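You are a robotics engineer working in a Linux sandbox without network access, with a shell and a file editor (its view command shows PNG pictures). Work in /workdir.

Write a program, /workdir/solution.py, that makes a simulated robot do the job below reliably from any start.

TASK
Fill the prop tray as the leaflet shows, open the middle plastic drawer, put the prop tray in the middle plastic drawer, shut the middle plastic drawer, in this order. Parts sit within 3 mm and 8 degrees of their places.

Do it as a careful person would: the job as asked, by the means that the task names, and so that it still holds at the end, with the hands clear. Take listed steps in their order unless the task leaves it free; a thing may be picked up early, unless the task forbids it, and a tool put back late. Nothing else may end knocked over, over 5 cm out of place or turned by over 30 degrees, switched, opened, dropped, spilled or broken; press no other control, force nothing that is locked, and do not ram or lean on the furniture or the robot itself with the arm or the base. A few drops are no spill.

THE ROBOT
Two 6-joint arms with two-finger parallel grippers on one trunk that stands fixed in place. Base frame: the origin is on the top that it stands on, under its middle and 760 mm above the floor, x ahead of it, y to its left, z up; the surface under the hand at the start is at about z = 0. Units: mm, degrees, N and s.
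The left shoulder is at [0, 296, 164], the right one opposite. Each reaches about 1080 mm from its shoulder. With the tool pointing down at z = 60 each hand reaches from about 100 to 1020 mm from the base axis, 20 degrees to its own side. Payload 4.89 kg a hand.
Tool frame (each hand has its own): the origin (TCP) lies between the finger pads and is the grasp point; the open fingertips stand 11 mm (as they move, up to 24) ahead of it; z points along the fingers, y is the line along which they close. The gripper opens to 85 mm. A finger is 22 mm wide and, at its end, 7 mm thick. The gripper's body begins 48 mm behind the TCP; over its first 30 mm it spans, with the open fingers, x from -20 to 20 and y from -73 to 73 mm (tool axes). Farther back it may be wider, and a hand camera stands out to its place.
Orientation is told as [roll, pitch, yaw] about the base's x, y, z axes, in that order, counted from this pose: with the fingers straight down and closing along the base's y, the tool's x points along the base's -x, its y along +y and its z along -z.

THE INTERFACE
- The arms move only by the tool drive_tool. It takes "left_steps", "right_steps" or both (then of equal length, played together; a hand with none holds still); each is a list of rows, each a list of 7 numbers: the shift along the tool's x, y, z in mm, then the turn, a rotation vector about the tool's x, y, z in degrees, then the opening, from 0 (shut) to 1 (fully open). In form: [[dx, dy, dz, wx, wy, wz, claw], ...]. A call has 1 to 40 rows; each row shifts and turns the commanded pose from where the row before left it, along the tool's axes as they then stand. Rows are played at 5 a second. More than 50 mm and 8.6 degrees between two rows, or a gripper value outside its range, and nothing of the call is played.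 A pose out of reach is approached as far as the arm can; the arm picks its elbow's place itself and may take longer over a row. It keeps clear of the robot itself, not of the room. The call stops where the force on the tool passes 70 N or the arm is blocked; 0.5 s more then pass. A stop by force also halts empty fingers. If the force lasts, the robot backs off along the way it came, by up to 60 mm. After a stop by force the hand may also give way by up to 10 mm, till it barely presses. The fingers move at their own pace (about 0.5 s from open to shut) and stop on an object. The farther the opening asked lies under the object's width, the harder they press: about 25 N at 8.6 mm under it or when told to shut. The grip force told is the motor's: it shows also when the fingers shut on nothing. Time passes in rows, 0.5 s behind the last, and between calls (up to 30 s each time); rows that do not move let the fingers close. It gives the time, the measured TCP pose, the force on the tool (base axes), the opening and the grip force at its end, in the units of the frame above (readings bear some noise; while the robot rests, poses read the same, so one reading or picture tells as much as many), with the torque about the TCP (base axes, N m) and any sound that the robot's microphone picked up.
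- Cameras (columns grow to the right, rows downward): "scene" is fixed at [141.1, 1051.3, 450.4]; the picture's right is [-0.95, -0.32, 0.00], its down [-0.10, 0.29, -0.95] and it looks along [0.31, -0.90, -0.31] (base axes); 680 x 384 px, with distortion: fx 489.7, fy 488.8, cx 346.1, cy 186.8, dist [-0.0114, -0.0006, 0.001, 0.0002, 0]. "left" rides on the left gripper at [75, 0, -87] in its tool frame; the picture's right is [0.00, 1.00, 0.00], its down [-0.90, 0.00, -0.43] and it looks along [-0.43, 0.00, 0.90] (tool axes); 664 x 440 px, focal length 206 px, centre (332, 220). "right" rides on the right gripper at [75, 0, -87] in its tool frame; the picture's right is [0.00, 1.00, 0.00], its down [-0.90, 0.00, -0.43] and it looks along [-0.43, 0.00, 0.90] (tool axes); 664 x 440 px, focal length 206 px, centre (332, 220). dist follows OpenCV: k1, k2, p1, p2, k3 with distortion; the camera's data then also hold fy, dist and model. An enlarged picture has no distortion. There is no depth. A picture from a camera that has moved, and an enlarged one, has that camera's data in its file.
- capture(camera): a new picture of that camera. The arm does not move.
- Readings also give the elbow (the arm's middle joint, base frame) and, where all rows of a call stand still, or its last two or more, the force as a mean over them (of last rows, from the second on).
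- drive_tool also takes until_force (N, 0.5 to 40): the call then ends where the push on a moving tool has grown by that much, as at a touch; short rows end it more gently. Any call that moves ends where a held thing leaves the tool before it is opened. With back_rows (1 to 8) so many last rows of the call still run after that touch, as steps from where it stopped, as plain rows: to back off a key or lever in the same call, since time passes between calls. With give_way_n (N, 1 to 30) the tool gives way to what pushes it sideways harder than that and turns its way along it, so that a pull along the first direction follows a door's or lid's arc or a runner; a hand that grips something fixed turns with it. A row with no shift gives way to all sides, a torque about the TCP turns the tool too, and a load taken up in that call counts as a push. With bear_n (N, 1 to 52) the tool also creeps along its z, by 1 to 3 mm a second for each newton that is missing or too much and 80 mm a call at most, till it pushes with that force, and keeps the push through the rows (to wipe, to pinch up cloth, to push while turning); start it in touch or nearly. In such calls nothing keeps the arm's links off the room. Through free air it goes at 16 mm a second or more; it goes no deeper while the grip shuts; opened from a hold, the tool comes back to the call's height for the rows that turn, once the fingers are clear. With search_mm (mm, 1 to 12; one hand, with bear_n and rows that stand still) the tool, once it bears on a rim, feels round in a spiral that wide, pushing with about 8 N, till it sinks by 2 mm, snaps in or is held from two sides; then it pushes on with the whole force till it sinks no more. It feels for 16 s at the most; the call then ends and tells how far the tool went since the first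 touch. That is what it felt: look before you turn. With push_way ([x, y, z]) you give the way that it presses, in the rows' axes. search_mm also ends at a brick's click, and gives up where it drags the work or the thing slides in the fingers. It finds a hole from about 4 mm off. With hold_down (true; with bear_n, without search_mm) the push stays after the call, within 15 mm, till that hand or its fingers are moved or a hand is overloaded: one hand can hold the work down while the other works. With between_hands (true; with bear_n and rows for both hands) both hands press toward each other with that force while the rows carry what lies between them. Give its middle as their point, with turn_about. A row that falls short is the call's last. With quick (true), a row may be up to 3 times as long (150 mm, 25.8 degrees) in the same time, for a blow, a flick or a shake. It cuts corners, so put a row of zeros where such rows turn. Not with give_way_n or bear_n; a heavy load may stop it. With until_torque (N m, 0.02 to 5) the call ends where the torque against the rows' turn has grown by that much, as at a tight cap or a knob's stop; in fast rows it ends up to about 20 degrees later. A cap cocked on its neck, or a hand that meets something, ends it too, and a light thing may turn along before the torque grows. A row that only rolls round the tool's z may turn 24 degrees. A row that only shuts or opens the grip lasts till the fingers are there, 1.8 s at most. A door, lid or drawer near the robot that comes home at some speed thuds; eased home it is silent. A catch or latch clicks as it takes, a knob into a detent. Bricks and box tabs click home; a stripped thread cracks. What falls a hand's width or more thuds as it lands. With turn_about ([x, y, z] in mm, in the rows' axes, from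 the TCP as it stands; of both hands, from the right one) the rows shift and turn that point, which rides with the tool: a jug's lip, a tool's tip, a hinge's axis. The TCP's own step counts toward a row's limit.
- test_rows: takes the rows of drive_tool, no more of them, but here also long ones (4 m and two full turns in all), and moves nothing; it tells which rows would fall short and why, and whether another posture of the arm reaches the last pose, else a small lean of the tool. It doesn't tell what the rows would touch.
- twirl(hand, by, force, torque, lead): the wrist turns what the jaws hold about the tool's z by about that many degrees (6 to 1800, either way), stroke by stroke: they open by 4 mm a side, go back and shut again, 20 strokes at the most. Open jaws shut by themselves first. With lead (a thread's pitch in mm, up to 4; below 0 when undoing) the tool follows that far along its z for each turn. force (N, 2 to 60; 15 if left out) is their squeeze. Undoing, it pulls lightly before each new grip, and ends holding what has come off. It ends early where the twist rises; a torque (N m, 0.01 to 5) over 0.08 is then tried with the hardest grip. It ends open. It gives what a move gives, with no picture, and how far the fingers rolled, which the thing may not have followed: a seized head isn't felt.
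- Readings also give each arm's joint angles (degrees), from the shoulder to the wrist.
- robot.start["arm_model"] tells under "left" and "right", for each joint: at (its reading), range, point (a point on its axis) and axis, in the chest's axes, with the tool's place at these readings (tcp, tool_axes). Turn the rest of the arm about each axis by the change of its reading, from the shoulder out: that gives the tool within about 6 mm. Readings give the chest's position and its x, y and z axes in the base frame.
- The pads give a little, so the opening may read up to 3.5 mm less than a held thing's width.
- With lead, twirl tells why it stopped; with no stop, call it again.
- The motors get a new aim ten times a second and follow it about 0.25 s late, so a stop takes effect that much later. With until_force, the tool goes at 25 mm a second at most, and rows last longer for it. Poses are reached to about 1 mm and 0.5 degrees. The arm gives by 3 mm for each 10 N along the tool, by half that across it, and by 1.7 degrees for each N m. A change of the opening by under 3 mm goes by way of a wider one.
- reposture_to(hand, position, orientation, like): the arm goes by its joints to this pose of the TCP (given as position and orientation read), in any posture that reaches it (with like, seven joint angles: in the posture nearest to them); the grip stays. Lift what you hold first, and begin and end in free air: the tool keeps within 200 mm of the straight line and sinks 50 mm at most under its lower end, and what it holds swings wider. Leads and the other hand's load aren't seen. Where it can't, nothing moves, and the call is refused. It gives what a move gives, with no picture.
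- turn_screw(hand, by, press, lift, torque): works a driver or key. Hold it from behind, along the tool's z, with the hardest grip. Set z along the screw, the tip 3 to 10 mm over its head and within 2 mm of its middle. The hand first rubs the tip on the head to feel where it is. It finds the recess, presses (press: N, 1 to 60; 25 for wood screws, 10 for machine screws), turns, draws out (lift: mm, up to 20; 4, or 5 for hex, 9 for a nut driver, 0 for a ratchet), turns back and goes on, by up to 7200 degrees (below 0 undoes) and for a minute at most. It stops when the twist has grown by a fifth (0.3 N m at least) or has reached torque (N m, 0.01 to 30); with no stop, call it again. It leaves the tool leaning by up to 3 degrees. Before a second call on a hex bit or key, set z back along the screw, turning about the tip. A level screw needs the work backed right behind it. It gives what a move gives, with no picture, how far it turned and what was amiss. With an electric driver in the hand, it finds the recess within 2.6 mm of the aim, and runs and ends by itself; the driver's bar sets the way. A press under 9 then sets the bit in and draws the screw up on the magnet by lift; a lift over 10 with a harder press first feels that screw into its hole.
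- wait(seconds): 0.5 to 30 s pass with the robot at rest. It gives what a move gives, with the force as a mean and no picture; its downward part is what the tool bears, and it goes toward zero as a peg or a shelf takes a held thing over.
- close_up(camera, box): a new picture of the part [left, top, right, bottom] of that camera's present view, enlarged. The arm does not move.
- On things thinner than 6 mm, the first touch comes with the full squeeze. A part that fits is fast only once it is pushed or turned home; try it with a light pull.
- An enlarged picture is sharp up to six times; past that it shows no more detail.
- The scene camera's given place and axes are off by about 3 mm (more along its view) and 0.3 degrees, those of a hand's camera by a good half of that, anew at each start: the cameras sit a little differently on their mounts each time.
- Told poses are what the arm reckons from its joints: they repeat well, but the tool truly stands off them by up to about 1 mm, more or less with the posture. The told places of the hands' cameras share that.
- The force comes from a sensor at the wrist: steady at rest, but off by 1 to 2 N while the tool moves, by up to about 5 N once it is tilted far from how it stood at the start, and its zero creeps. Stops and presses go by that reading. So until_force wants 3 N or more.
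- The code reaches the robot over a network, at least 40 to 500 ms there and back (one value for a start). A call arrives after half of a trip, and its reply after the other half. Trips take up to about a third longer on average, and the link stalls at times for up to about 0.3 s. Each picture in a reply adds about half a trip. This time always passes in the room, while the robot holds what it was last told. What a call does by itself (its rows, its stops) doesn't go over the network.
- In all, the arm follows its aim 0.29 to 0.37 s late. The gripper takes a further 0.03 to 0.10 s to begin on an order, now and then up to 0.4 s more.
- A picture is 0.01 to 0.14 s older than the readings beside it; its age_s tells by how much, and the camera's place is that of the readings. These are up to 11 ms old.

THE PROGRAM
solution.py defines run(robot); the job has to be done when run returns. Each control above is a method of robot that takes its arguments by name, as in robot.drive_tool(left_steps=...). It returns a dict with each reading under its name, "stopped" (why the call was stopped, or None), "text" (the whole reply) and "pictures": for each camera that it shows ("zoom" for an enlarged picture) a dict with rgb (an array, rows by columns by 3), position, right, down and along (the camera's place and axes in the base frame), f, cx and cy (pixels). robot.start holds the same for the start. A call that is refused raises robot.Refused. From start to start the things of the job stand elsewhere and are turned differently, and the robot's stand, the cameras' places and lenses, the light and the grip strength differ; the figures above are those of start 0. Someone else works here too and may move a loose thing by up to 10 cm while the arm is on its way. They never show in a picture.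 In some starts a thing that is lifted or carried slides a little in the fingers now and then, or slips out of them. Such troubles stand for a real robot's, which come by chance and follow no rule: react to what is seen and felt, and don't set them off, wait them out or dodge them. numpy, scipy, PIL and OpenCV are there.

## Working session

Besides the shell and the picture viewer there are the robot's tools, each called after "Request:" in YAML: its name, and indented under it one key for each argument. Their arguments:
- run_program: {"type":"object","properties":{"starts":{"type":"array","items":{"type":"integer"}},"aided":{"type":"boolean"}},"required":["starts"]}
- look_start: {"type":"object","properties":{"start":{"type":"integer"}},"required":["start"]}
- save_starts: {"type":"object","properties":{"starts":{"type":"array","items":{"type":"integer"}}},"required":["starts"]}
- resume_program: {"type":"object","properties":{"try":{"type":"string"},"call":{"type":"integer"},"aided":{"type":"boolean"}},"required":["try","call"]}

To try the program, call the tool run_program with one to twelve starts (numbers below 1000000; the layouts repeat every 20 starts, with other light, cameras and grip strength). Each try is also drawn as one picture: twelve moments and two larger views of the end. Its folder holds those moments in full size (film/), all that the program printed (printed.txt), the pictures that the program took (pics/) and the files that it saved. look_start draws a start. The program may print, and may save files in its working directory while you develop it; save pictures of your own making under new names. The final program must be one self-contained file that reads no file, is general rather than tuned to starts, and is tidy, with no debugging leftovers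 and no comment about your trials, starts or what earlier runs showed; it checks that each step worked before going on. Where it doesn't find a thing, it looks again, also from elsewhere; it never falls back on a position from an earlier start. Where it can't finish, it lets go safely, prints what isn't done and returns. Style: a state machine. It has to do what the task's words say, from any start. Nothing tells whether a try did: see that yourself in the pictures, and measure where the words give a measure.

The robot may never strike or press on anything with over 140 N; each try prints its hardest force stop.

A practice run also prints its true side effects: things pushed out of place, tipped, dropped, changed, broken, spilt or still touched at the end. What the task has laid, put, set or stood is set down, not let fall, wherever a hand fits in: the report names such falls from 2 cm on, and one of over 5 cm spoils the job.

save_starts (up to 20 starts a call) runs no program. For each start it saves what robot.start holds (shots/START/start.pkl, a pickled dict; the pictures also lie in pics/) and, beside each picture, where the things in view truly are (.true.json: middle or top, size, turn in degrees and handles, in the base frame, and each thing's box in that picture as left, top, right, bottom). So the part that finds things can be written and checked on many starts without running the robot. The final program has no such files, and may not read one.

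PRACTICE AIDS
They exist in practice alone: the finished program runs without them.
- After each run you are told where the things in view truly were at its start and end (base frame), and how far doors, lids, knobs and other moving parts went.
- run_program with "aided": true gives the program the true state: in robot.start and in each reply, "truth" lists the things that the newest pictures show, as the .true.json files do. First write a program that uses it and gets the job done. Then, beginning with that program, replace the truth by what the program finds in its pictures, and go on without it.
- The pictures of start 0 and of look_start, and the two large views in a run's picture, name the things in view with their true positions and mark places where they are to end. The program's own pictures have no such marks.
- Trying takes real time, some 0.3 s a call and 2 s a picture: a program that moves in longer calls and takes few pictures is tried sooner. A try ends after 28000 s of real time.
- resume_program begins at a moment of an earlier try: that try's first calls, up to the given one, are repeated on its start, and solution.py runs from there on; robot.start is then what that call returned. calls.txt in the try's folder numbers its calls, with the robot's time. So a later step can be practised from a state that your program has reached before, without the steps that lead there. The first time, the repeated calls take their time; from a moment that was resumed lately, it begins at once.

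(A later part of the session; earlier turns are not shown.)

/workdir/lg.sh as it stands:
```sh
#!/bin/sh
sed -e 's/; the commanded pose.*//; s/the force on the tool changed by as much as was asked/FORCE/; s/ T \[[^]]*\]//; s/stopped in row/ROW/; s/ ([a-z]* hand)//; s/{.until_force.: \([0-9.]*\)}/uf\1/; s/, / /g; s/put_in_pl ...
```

```bash
cd /workdir && ls && ls runs | tail -20 && ./lg.sh 024_start32 | tail -60
```

```text
build.sh
cmp.py
dev
held.py
inhand.py
intray.py
last.py
lg.sh
mont.py
pics
runs
shots
solution.py
src
start0
summ.py
sv.py
trayerr.py
v
018_start32
018_start33
019_start25
020_start25
021_start31
021_start33
021_start34
021_start35
021_start36
021_start37
021_start38
021_start39
022_start32
022_start34
022_start35
022_start37
022_start38
022_start39
023_start34
024_start32
   state SEARCH
#79 648.9 experiment/search/bring_camera/bring/park/travel r n15  [400.2 -379.7 399.1] [0.0 0.2 0.2] F [-0.7 0.1 -1.0] gap 85.0 0.1 
     off [ 0.2  0.3 -0.9 -0.   0.2  0.2]
#80 655.3 experiment/search/bring_camera/bring/travel l n27  [541.4 -213.6 126.4] [0.1 54.8 111.9] F [-0.1 1.4 0.2] gap 85.0 0.1 
     off [ 0.3  0.4  0.2  0.2  0.1 -0. ]
#81 pic experiment/search
#82 662.0 experiment/search/bring_camera/bring/park/travel l n27  [379.5 429.8 399.0] [-0.1 0.2 0.1] F [0.6 -0.1 0.4] gap 85.0 0.2 
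     off [-0.5 -0.2 -1.  -0.1  0.2  0.1]
#83 668.5 experiment/search/bring_camera/bring/travel r n28  [466.2 -270.0 126.4] [0.3 54.9 142.0] F [-1.9 -0.6 -3.2] gap 85.0 0.0 
     off [-0.3 -0.1  0.2 -0.1  0.2 -0.1]
#84 pic experiment/search
#85 671.2 experiment/search/bring_camera/bring/travel r n7  [442.9 -310.5 127.0] [-0.3 54.9 156.7] F [-1.7 -0.3 -3.1] gap 85.0 0.0 
     off [ 0.4 -0.1  0.8  0.2  0.   0.1]
#86 pic experiment/search
   stray [(0.59 15 np.float64(648.3) np.float64(-388.2) np.float64(7.5))]
   state SURVEY
#87 680.5 experiment/survey/park/travel r n30  [400.4 -380.1 399.8] [0.1 -0.2 0.0] F [-0.2 1.5 -0.4] gap 85.0 0.0 
     off [ 0.4 -0.1 -0.2  0.1 -0.2  0. ]
#88 683.2 experiment/survey/bring/travel l n9  [340.6 240.5 400.3] [-0.1 0.2 0.1] F [0.8 -0.1 -0.1] gap 85.0 0.1 
     off [ 0.6  0.5  0.3 -0.1  0.2  0.1]
#89 pic experiment/survey
#90 686.3 experiment/survey/bring/travel l n9  [559.6 214.7 400.0] [-0.1 0.2 0.1] F [0.3 -0.1 0.5] gap 85.0 0.1 
     off [-0.4 -0.3  0.  -0.1  0.2  0.1]
#91 pic experiment/survey
#92 689.4 experiment/survey/bring/travel l n9  [420.2 129.7 401.0] [0.2 0.1 -45.0] F [0.5 -0.4 0.2] gap 85.0 0.1 
     off [ 0.2 -0.3  1.   0.2 -0.1 -0. ]
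#93 pic experiment/survey
#94 693.7 experiment/survey/bring/travel l n14  [620.1 300.9 399.6] [-0.1 0.2 40.1] F [0.5 -0.5 0.0] gap 85.0 0.1 
     off [ 0.1  0.9 -0.4 -0.2  0.1  0.1]
#95 pic experiment/survey
#96 697.2 experiment/survey/bring/park/travel l n11  [379.4 429.3 399.5] [0.1 0.0 0.3] F [0.8 -0.4 -0.1] gap 85.0 0.0 
     off [-0.6 -0.7 -0.5  0.1  0.   0.3]
#97 699.5 experiment/survey/bring/travel r n7  [339.8 -239.9 400.4] [0.1 -0.2 0.0] F [-0.4 -0.2 -0.2] gap 85.0 0.1 
     off [-0.2  0.1  0.4  0.1 -0.2  0. ]
#98 pic experiment/survey
#99 702.6 experiment/survey/bring/travel r n9  [560.3 -215.7 399.5] [0.1 -0.2 0.0] F [-0.3 -0.8 -0.3] gap 85.0 0.0 
     off [ 0.3 -0.7 -0.5  0.1 -0.2  0. ]
#100 pic experiment/survey
#101 705.6 experiment/survey/bring/travel r n9  [419.6 -129.7 400.2] [-0.1 -0.3 44.8] F [-0.2 -0.5 -0.8] gap 85.0 0.1 
     off [-0.4  0.3  0.2  0.1 -0.3 -0.2]
#102 pic experiment/survey
#103 709.8 experiment/survey/bring/travel r n14  [620.0 -300.1 399.5] [-0.2 0.0 -40.1] F [-0.8 0.1 0.2] gap 85.0 0.0 
     off [ 0.  -0.1 -0.5 -0.2  0.1 -0.1]
#104 pic experiment/survey
   state INSPECT
#105 717.1 experiment/insp/inspect/go_over_tray/bring/travel r n18  [234.8 -124.7 160.5] [-0.2 0.0 -40.0] F [0.7 0.0 -0.1] gap 85.0 0.0 
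     off [ 0.7  0.3  0.5 -0.2  0.1  0.1]
#106 pic experiment/insp/inspect/locate_tray
   tray [-1.31  0.33  0.06  1.    0.94]
   sits long divider [ 0.07  0.05 -0.    1.  ]
   sits long divider [ 0.01  0.77 -0.11  1.  ]
   sits short divider [-0.03  0.55 -0.32  0.98]
   sits eggplant [0.7  0.   0.01 1.  ]
   sits pepper [0.42 0.1  0.03 0.95]
   sits carrot [0.08 1.18 0.18 0.99]
   state WITHDRAW
#107 721.1 experiment/withdraw/park/travel r n13  [399.5 -380.9 400.1] [0.2 0.1 0.2] F [-1.6 0.2 -0.8] gap 85.0 0.1 
     off [-0.5 -0.9  0.1  0.2  0.1  0.2]
Not done: the wooden bar is not in its place; the coffee pod is not in its place; the lemon is not in its place; the tray is not in the drawer
  cpu 25.523740308
```

```bash
cd /workdir && wc -l src/*.py
```

```text
   88 src/00_head.py
  114 src/10_shapes.py
  221 src/20_vision.py
  193 src/25_find.py
  200 src/30_arm.py
  107 src/40_rig.py
   87 src/45_scene.py
  898 src/50_job.py
 1908 total
```

```bash
cd /workdir && cat src/00_head.py src/10_shapes.py src/20_vision.py
```

```text
"""Fill the prop tray as the leaflet shows and put it away in the middle drawer.

Units are mm, degrees, N and s.  A pose is a 4 x 4 matrix in the robot's base frame.
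"""
import copy
import functools
import itertools
from dataclasses import dataclass, replace
from enum import Enum, auto

import cv2
import numpy as np
from scipy import ndimage
from scipy.spatial import ConvexHull
from scipy.spatial.transform import Rotation

HANDS = ("left", "right")
OTHER = {"left": "right", "right": "left"}
SIDE = {"left": 1, "right": -1}
UP = np.array([0.0, 0.0, 1.0])


class Trouble(Exception):
    """A step did not work out."""


# ---------------------------------------------------------------- poses

def shift(x=0.0, y=0.0, z=0.0):
    pose = np.eye(4)
    pose[:3, 3] = x, y, z
    return pose


def turn(x=0.0, y=0.0, z=0.0):
    """The pose of a rotation vector."""
    pose = np.eye(4)
    pose[:3, :3] = cv2.Rodrigues(np.radians([x, y, z]))[0]
    return pose


def flat(x, y, yaw, z=0.0):
    return shift(x, y, z) @ turn(z=yaw)


def inverse(pose):
    return np.linalg.inv(pose)


def apply(pose, points):
    return np.asarray(points, float) @ pose[:3, :3].T + pose[:3, 3]


def yaw_of(pose):
    return float(np.degrees(np.arctan2(pose[1, 0], pose[0, 0])))


def rotation_of(pose):
    return Rotation.from_matrix(pose[:3, :3]).as_rotvec(degrees=True)


def wrap(angle, period=360.0):
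    return (angle + period / 2) % period - period / 2


def length(vector):
    return float(np.linalg.norm(vector))


def unit(vector):
    return np.asarray(vector, float) / max(length(vector), 1e-9)


def at_height(pose, z):
    return shift(z=z - pose[2, 3]) @ pose


def apart(first, second):
    return length(first[:3, 3] - second[:3, 3])


def askew(first, second):
    return length(rotation_of(inverse(first) @ second))


DOWN = turn(y=180)  # the tool with its fingers straight down, closing along y


# ---------------------------------------------------------------- the things of the job

def box(xs, ys, zs):
    return np.array(list(itertools.product(xs, ys, zs)), float)


def block(long, wide, high):
    return box((-long / 2, long / 2), (-wide / 2, wide / 2), (-high / 2, high / 2))


def lathe(*profile):
    """Points on a body turned about its x axis, from (x, radius) pairs."""
    angles = np.linspace(0, 2 * np.pi, 36, endpoint=False)
    return np.array([(x, r * np.cos(a), r * np.sin(a)) for x, r in profile for a in angles])


def lying(pitch, *hulls):
    """A tapered body as it lies: its axis rises toward the thick end."""
    return tuple(apply(shift(20) @ turn(y=-pitch) @ shift(-20), hull) for hull in hulls)


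def upright(*profile):
    """Points on a body turned about its z axis, from (z, radius) pairs."""
    return lathe(*profile)[:, [1, 2, 0]]


@dataclass(frozen=True, eq=False)
class Kind:
    """A kind of thing.  Its frame sits in its middle, with x along it and z up."""
    name: str
    size: tuple
    paint: str           # the colour class that shows it (see View.paint)
    hulls: tuple         # convex pieces that make up its outline
    period: float = 360  # it looks the same after a turn by this much about z
    grip_x: float = 0.0  # where along it the fingers take it
    grip_z: float = 0.0  # how high over its middle the fingertips end
    width: float = 0.0   # its width there
    settle: float = 0.0  # how far it settles along x when it is let go, since its thin end droops in the fingers

    @property
    def points(self):
        return np.vstack(self.hulls)

    @property
    def body(self):
        """Its points and the ground under them."""
        return np.vstack([self.points, self.points * (1, 1, 0) - self.size[2] / 2 * UP])


LONG = Kind("long divider", (123, 3, 20), "white", (block(123, 3, 20),), 180, 0, -4, 3)
SHORT = Kind("short divider", (77, 3, 20), "white", (block(77, 3, 20),), 180, 0, -4, 3)
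PEPPER = Kind("pepper", (102, 45, 45), "red", lying(
    4.8, lathe((-50.5, 4), (-49.7, 9), (-48.3, 11.8), (-46.3, 13.7), (-41, 15.8), (-33, 17.2), (-17, 18.9),
               (-2, 20.3), (14, 22.5), (21.5, 23.1), (29, 22.8), (37, 21), (39.5, 18.8), (41.5, 14))),
    360, 6, -3.5, 42.6)
EGGPLANT = Kind("eggplant", (91, 32, 31), "violet", lying(
    4.1, lathe((-38, 5), (-35, 7.5), (-28, 10.2), (-14, 12.2), (0, 13.7), (21, 15.5), (28, 15.4), (35, 14.4),
               (38.2, 13.8), (40.7, 12.1), (42.7, 9.8), (44.2, 5.8), (45.2, 1)),
    lathe((-45.3, 2.5), (-44, 3.8), (-38, 5))),
    360, 16, -2.5, 31.3, -1.8)
CARROT = Kind("carrot", (114, 40, 40), "carrot", lying(
    12.7, lathe((-59.3, 0.6), (-58.3, 2.2), (-56.8, 3.2), (-54.8, 4.1), (-28, 11), (-9, 15.6), (0, 17.7),
                (9, 19.2), (19, 20), (24, 19.1), (28, 17.8), (32, 14), (34, 10)),
    lathe((34, 6), (40, 7), (50, 10.2), (54, 9.5), (57, 5))),
    360, 16, -3, 40, -1.8)
LEMON = Kind("lemon", (70, 51, 51), "yellow", (
    lathe((-31, 7.8), (-28.5, 12), (-25.5, 15.8), (-20.5, 19.8), (-15.5, 22.5), (-10, 24.1), (-5, 25),
          (0, 25.3), (5, 25), (10, 24.1), (15.5, 22.5), (20.5, 19.8), (25.5, 15.6), (28.5, 11.7), (31, 7.8)),
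    lathe((-35, 1), (-34.3, 3.8), (-33, 5.8), (-31, 7.8), (31, 7.8), (33, 5.8), (34.3, 3.8), (35, 1))),
    180, 0, -5, 51)
BAR = Kind("wooden bar", (62, 32, 15), "blue", (
    np.vstack([block(61.8, 31.8, 10), block(60.3, 30.3, 13.4), block(57, 27, 15)]),), 180, 0, 2.5, 32)
POD = Kind("coffee pod", (46, 46, 44), "lid", (upright((22, 22.6)),), 1, 0, 0, 45)
DIVIDERS = (LONG, SHORT)
TOPPLED = {kind: Kind(kind.name, (kind.size[0], 20, 3), "white", (block(kind.size[0], 20, 3),), 180, 0, -1, 20)
           for kind in DIVIDERS}  # dividers that lie on their side
STRIPS = (*DIVIDERS, *TOPPLED.values())

TRAY_FLOOR, TRAY_RIM, RACK_TOP = 4.0, 22.0, 12.0
TRAY_BODY = (box((-106, 106), (-88, 88), (0, TRAY_RIM)),)  # its frame lies in its underside
TAB_BODY = box((19, 27), (-26, 26), (TRAY_RIM, 56))        # the tray is carried by it
TRAY_WALLS = (*(box((x - 1.5, x + 1.5), (-88, 88), (0, TRAY_RIM)) for x in (-104.5, 23, 104.5)),
              *(box((x, 106), (y - 1.5, y + 1.5), (0, TRAY_RIM)) for x, y in ((-106, -86.5), (23, 28.8), (-106, 86.5))))
RACK_BODY = (box((-69, 69), (-63.5, 63.5), (0, RACK_TOP)),)
LEAFLET_SHEET = (np.vstack([box((0,), (-212, 212), (0,)), box((153,), (-212, 212), (259,))]),)
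LEAFLET_STAND = np.vstack([*LEAFLET_SHEET, box((190,), (-212, 212), (0,))])
CABINET_SHELL = np.array([  # its frame lies on the table under the handles, and x is the way that drawers shut
    (min(x + back, 329), side * max(y - inset, 0), z)
    for x, y in ((16.1, 0), (17.5, 62), (21.8, 124.5), (25.5, 133.2), (34, 137), (317, 137), (329, 124.5))
    for z, back, inset in ((28.6, -1.7, 3.2), (281.8, 0, 0), (287.7, 3.2, 3.2)) for side in (-1, 1)])
LOW_HANDLE, HANDLE, TOP_HANDLE = (np.array([
    (21 - (26 - inset) * np.cos(a), (54 - inset) * np.sin(a), top - drop)
    for a in np.radians(range(-90, 91, 10)) for inset, drop in ((0, 10), (3, 0))]) for top in (105, 186, 267))
CABINET_BODY = (CABINET_SHELL, LOW_HANDLE, HANDLE, TOP_HANDLE)
DRAWER_RIM = np.array([(x, side * y, 184) for x, y in ((17.9, 108.4), (21.3, 116.3), (29.2, 119.7), (260, 119.7))
                       for side in (-1, 1)])

FULL_GAP = 85.0


def tip_reach(gap):
    """How far the fingertips stand ahead of the TCP: they swing forward as they close."""
    return np.sqrt(57.5 ** 2 - (gap / 2 - 5.5) ** 2) - 33


def finger_pads(gap):
    """The two pads in the tool's frame: plates with rounded tips."""
    tip, corner = tip_reach(gap), 4.7
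    edge = [(10.9, tip - 37.5)] + [(10.9 - corner * (1 - np.cos(a)), tip - corner * (1 - np.sin(a)))
                                   for a in np.radians([0, 22.5, 45, 67.5, 90])]
    pad = np.array([(way * x, y, z) for x, z in edge for way in (-1, 1) for y in (gap / 2, gap / 2 + 6.5)])
    return pad, pad * (1, -1, 1)


# ---------------------------------------------------------------- pictures

MOUNT = shift(75, 0, -87.5) @ turn(y=-25.5) @ turn(z=90)  # a hand camera in its tool's frame
LENS_F, LENS_CENTRE = 206.0, np.array([332.0, 220.0])


def between(values, low, high):
    return (values > low) & (values < high)


class View:
    """A picture from a hand camera; `mount` is where that camera truly sits on the tool."""

    def __init__(self, picture, mount=MOUNT, gap=FULL_GAP):
        told = shift(*picture["position"])
        told[:3, :3] = np.column_stack([picture["right"], picture["down"], picture["along"]])
        self.tool = told @ inverse(MOUNT)
        self.pose = self.tool @ mount
        self.f = picture["f"]
        self.centre = np.array([picture["cx"], picture["cy"]]) - 0.5
        self.rgb = cv2.GaussianBlur(np.asarray(picture["rgb"], np.float32) / 255, (0, 0), 0.8)
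        self.shape = self.rgb.shape[:2]
        self.tint = self.rgb - 0.9 * self.rgb.mean(axis=2, keepdims=True)
        red, _, blue = cv2.split(self.rgb)
        self.shades = {"redness": np.log(red + 0.08), "blueness": np.log(blue + 0.08), "coolness": 2 * (blue - red)}
        self.open = ~self._gripper_mask(gap)
        self._paints = self._classify()

    def project(self, points):
        local = apply(inverse(self.pose), points)
        return self.centre + self.f * local[..., :2] / np.maximum(local[..., 2:], 1.0)

    def lift(self, pixels, z):
        """Where the rays of these pixels meet the level z."""
        slopes = (np.asarray(pixels, float) - self.centre) / self.f
        rays = slopes @ self.pose[:3, :2].T + self.pose[:3, 2]
        return self.pose[:3, 3] + rays * (z - self.pose[2, 3]) / np.minimum(rays[..., 2:], -1e-3)

    def sample(self, image, pixels):
        """Values of an image at an (n, m, 2) or (n, 2) array of pixels; zero outside it."""
        grid = np.asarray(pixels, np.float32)
        if grid.ndim == 2:
            return ndimage.map_coordinates(np.asarray(image, np.float32), grid.T[::-1], order=1)
        return cv2.remap(np.asarray(image, np.float32), grid, None, cv2.INTER_LINEAR)

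    def cover(self, hulls, pose=np.eye(4), grow=0):
        """The pixels that these convex pieces cover."""
        mask = np.zeros(self.shape, np.uint8)
        for hull in hulls:
            corners = np.clip(self.project(apply(pose, hull)), -2e4, 2e4)
            polygon = cv2.convexHull(np.round(corners).astype(np.int32))
            cv2.fillConvexPoly(mask, polygon, 1)
            if grow:
                cv2.polylines(mask, [polygon], True, 1, 2 * int(grow) + 1)
        return mask > 0

    def paint(self, name):
        return self._paints[name]

    def _gripper_mask(self, gap):
        tip, half = tip_reach(gap), gap / 2
        back = np.vstack([box((-8, 8), (half, half + 13), (tip - 7,)), box((-12, 12), (half, half + 16), (tip - 38,))])
        links = np.vstack([box((-20, 20), (half, half + 34), (tip - 39,)), box((-20, 20), (8, 75), (-70,))])
        pieces = [*finger_pads(gap), back, links, back * (1, -1, 1), links * (1, -1, 1),
                  box((-20, 25), (-40, 40), (-54, -70))]
        return self.cover(pieces, self.tool, 2 + self.f / 150)

    def _classify(self):
        """Colour classes, judged against the table top nearby, since light and cameras differ."""
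        hue, sat, val = cv2.split(cv2.cvtColor(self.rgb, cv2.COLOR_RGB2HSV))
        hue = wrap(hue - 140) + 140
        plain = between(hue, 28.5, 40) & between(sat, 0.5, 0.86) & (val > 0.25) & self.open
        d_hue, d_sat, d_val = (hue - self._local_mean(hue, plain, 33.5), sat - self._local_mean(sat, plain, 0.68),
                               val / self._local_mean(val, plain, 0.67))
        d_hue = np.where((val > 0.97) & (d_hue > 0), np.maximum(d_hue - 4, 0), d_hue)
        green = between(hue, 62, 175) & (sat > 0.3) & (val > 0.06)
        orange = between(d_hue, -20, -4.5) & (sat > 0.76) & (d_val > 0.4)
        table = between(d_hue, -6.5, 6) & (d_sat > -0.2) & (d_val > 0.25) & ~orange
        return {
            "table": table,
            "thing": ~table,
            "carrot": orange | green,
            "red": between(hue, -18, 13) & (sat > 0.55) & (d_val > 0.25),
            "yellow": between(d_hue, 5, 28) & (sat > 0.8) & (d_val > 0.45),
            "lid": between(d_hue, 2.5, 70) & between(sat, 0.25, 0.8) & ((d_val > 1.06) | between(d_hue, 7, 35)),
            "blue": between(hue, 195, 224) & (sat > 0.55) & (d_val > 0.12),
            "violet": between(hue, 226, 300) & (sat > 0.3) & (val > 0.04),
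            "slate": (d_val < 0.92) & ((sat < 0.36) | (between(hue, 160, 226) & (sat < 0.55))),
            "pale": (d_sat < -0.14) & (d_val > 0.5),
            "wood": (d_sat < -0.14) & (d_val > 0.5) & (sat > 0.22),
            "white": (sat < 0.3) & (d_val > 0.62),
            "finger": (sat * d_val < 0.42) & (d_val < 0.75),
        }

    def _local_mean(self, channel, where, usual):
        def spread(image):
            return cv2.GaussianBlur(cv2.resize(image, (83, 55), interpolation=cv2.INTER_AREA), (0, 0), self.f / 50)
        weight = where.astype(np.float32)
        typical = np.median(channel[where]) if where.sum() > 500 else usual
        mean = (spread(channel * weight) + 0.02 * typical) / (spread(weight) + 0.02)
        return cv2.resize(mean.astype(np.float32), self.shape[::-1])


# ---------------------------------------------------------------- fitting outlines

@dataclass
class Fit:
    pose: np.ndarray
    support: float  # the share of the visible outline that lies on an edge in the pictures
    seen: float     # the share of the outline that is visible


def outline(view, hulls, pose, spacing=2.0):
    """Points on the outline of convex pieces, with the outward normals in the picture."""
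    polygons, found = [], []
    for hull in hulls:
        points = apply(pose, hull)
        pixels = view.project(points)
        order = cv2.convexHull(pixels.astype(np.float32), returnPoints=False).ravel()
        points, pixels = points[order], pixels[order]
        sides = np.roll(pixels, -1, axis=0) - pixels
        spans = np.linalg.norm(sides, axis=1) + 1e-9
        normals = sides[:, ::-1] * (1, -1) / spans[:, None]
        ends = np.cumsum(spans)
        step = max(spacing * view.f / length(points.mean(0) - view.pose[:3, 3]), 1.5, ends[-1] / 600)
        marks = np.arange(step / 2, ends[-1], step)
        side = np.searchsorted(ends, marks)
        share = 1 - (ends[side] - marks) / spans[side]
        found.append((points[side] + share[:, None] * (np.roll(points, -1, axis=0) - points)[side], normals[side]))
        polygons.append((normals, np.sum(normals * pixels, axis=1)))
    kept = []
    for index, (points, normals) in enumerate(found):
        beside = view.project(points) + 0.3 * normals
        free = np.ones(len(points), bool)
        for walls, offsets in polygons[:index] + polygons[index + 1:]:
            free &= (beside @ walls.T - offsets).max(axis=1, initial=-1) > 0
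        kept.append((points[free], normals[free]))
    return np.vstack([k[0] for k in kept]), np.vstack([k[1] for k in kept])


def peak_of(curves):
    """Where each row has its highest point, finer than a sample."""
    rows = np.arange(len(curves))
    best = 1 + np.argmax(curves[:, 1:-1], axis=1)
    before, at, after = (curves[rows, best + k] for k in (-1, 0, 1))
    return best + np.clip(0.5 * (after - before) / np.maximum(2 * at - before - after, 1e-9), -0.5, 0.5)


def find_edges(view, paint, pixels, normals, reach):
    """How far along each normal the paint ends, in pixels, and whether it does so within reach."""
    steps = np.arange(-np.ceil(reach) - 5, np.ceil(reach) + 5.1, 0.5)
    lines = pixels[:, None] + steps[:, None] * normals[:, None]
    rows = np.arange(len(pixels))
    nearness = np.clip(1 - 0.4 * (steps / reach) ** 2, 0, None) * (np.abs(steps) < reach + 1)
    if paint in view.shades:
        fall = -ndimage.gaussian_filter1d(view.sample(view.shades[paint], lines), 1.2, axis=1, order=1)
        return steps[0] + peak_of(fall * nearness) / 2, (fall * nearness).max(axis=1) > 0.008
    fall = -ndimage.gaussian_filter1d(view.sample(view.paint(paint), lines), 4, axis=1, order=1, mode="nearest")
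    rough = np.argmax(fall * nearness, axis=1)
    change = np.linalg.norm(ndimage.gaussian_filter1d(view.sample(view.tint, lines), 1.2, axis=1, order=1), axis=2)
    window = np.exp(-((steps - steps[rough][:, None]) / 3.5) ** 4)
    return steps[0] + peak_of(change * window) / 2, fall[rows, rough] > 0.05


ON_TABLE = (30, 30, 0, 0, 0, 30)  # how far a pose may be off: along, then about its own x, y and z


def fit_outline(views, hulls, paint, start, slack=ON_TABLE, reach=8.0, hidden=(), within=0.8, above=-np.inf):
    """Move a shape from its start pose until its outline lies on the edges in the views.

    Left out are the parts that the `hidden` hulls cover and those lower than `above` in the shape's frame.
    """
    scale = np.array(slack, float) * (1, 1, 1, *np.radians([1, 1, 1]))
    usable = [view.open & ~view.cover(hidden, grow=2) for view in views]
    pose, total, support, seen = start, np.zeros(6), 0.0, 0.0
    for span in np.geomspace(reach, 1.5 * within, 5).repeat(2):
        slopes, misses, weights, good, visible, count = [], [], [], 0, 0, 0
        for view, mask in zip(views, usable):
            points, normals = outline(view, hulls, pose)
            pixels = view.project(points)
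            count += len(points)
            keep = np.minimum(view.sample(mask, pixels - 4 * normals), view.sample(mask, pixels + 4 * normals)) > 0.99
            keep &= apply(inverse(pose), points)[:, 2] > above
            if not keep.any():
                continue
            points, normals, pixels = points[keep], normals[keep], pixels[keep]
            local = apply(inverse(view.pose), points)
            grain = np.maximum(local[:, 2], 20) / view.f
            offsets, found = find_edges(view, paint, pixels, normals, max(span / np.median(grain), 2.5))
            found &= view.sample(mask, pixels + (offsets[:, None] + 2) * normals) > 0.99
            outward = np.column_stack([normals, -np.sum(normals * local[:, :2], axis=1) / (grain * view.f)])
            outward = outward @ view.pose[:3, :3].T @ pose[:3, :3]
            miss = offsets * grain
            slopes.append(np.hstack([outward, np.cross(apply(inverse(pose), points), outward)]) * scale)
            misses.append(miss)
            weights.append(found / (1 + (miss / np.maximum(span / 3, 0.7 * grain)) ** 2) ** 2 / (0.3 + grain ** 2))
            good += np.sum(found & (np.abs(miss) < np.maximum(within, 1.2 * grain)))
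            visible += len(points)
        if visible < 8:
            return Fit(pose, 0.0, 0.0)
        slopes, misses, weights = np.vstack(slopes), np.hstack(misses), np.hstack(weights)
        step = np.linalg.solve((slopes.T * weights) @ slopes + np.eye(6), (slopes.T * weights) @ misses - total)
        total += step
        pose = pose @ shift(*(step * scale)[:3]) @ turn(*np.degrees(step * scale)[3:])
        support, seen = good / visible, visible / count
    return Fit(pose, float(support), float(seen))


FINGER_BOX = [202, 190, 462, 362]  # the part of a hand camera's view that shows the open fingers


def fit_mount(picture):
    """Where a camera truly sits on its tool, from a picture of the open fingers."""
    view = View(picture)
    backs = [box((-8, 16), (side * 49, side * 70), (-2, -30)) for side in (-1, 1)]
    view.open = ~view.cover(backs, view.tool)
    view.open[int(view.project(apply(view.tool, (0, 0, -18)))[1]):] = False
    fit = fit_outline([view], finger_pads(FULL_GAP), "finger", view.tool, (3, 3, 3, 0, 0, 0.3), 5, within=0.3)
    return Fit(inverse(fit.pose) @ view.pose, fit.support, fit.seen)
```

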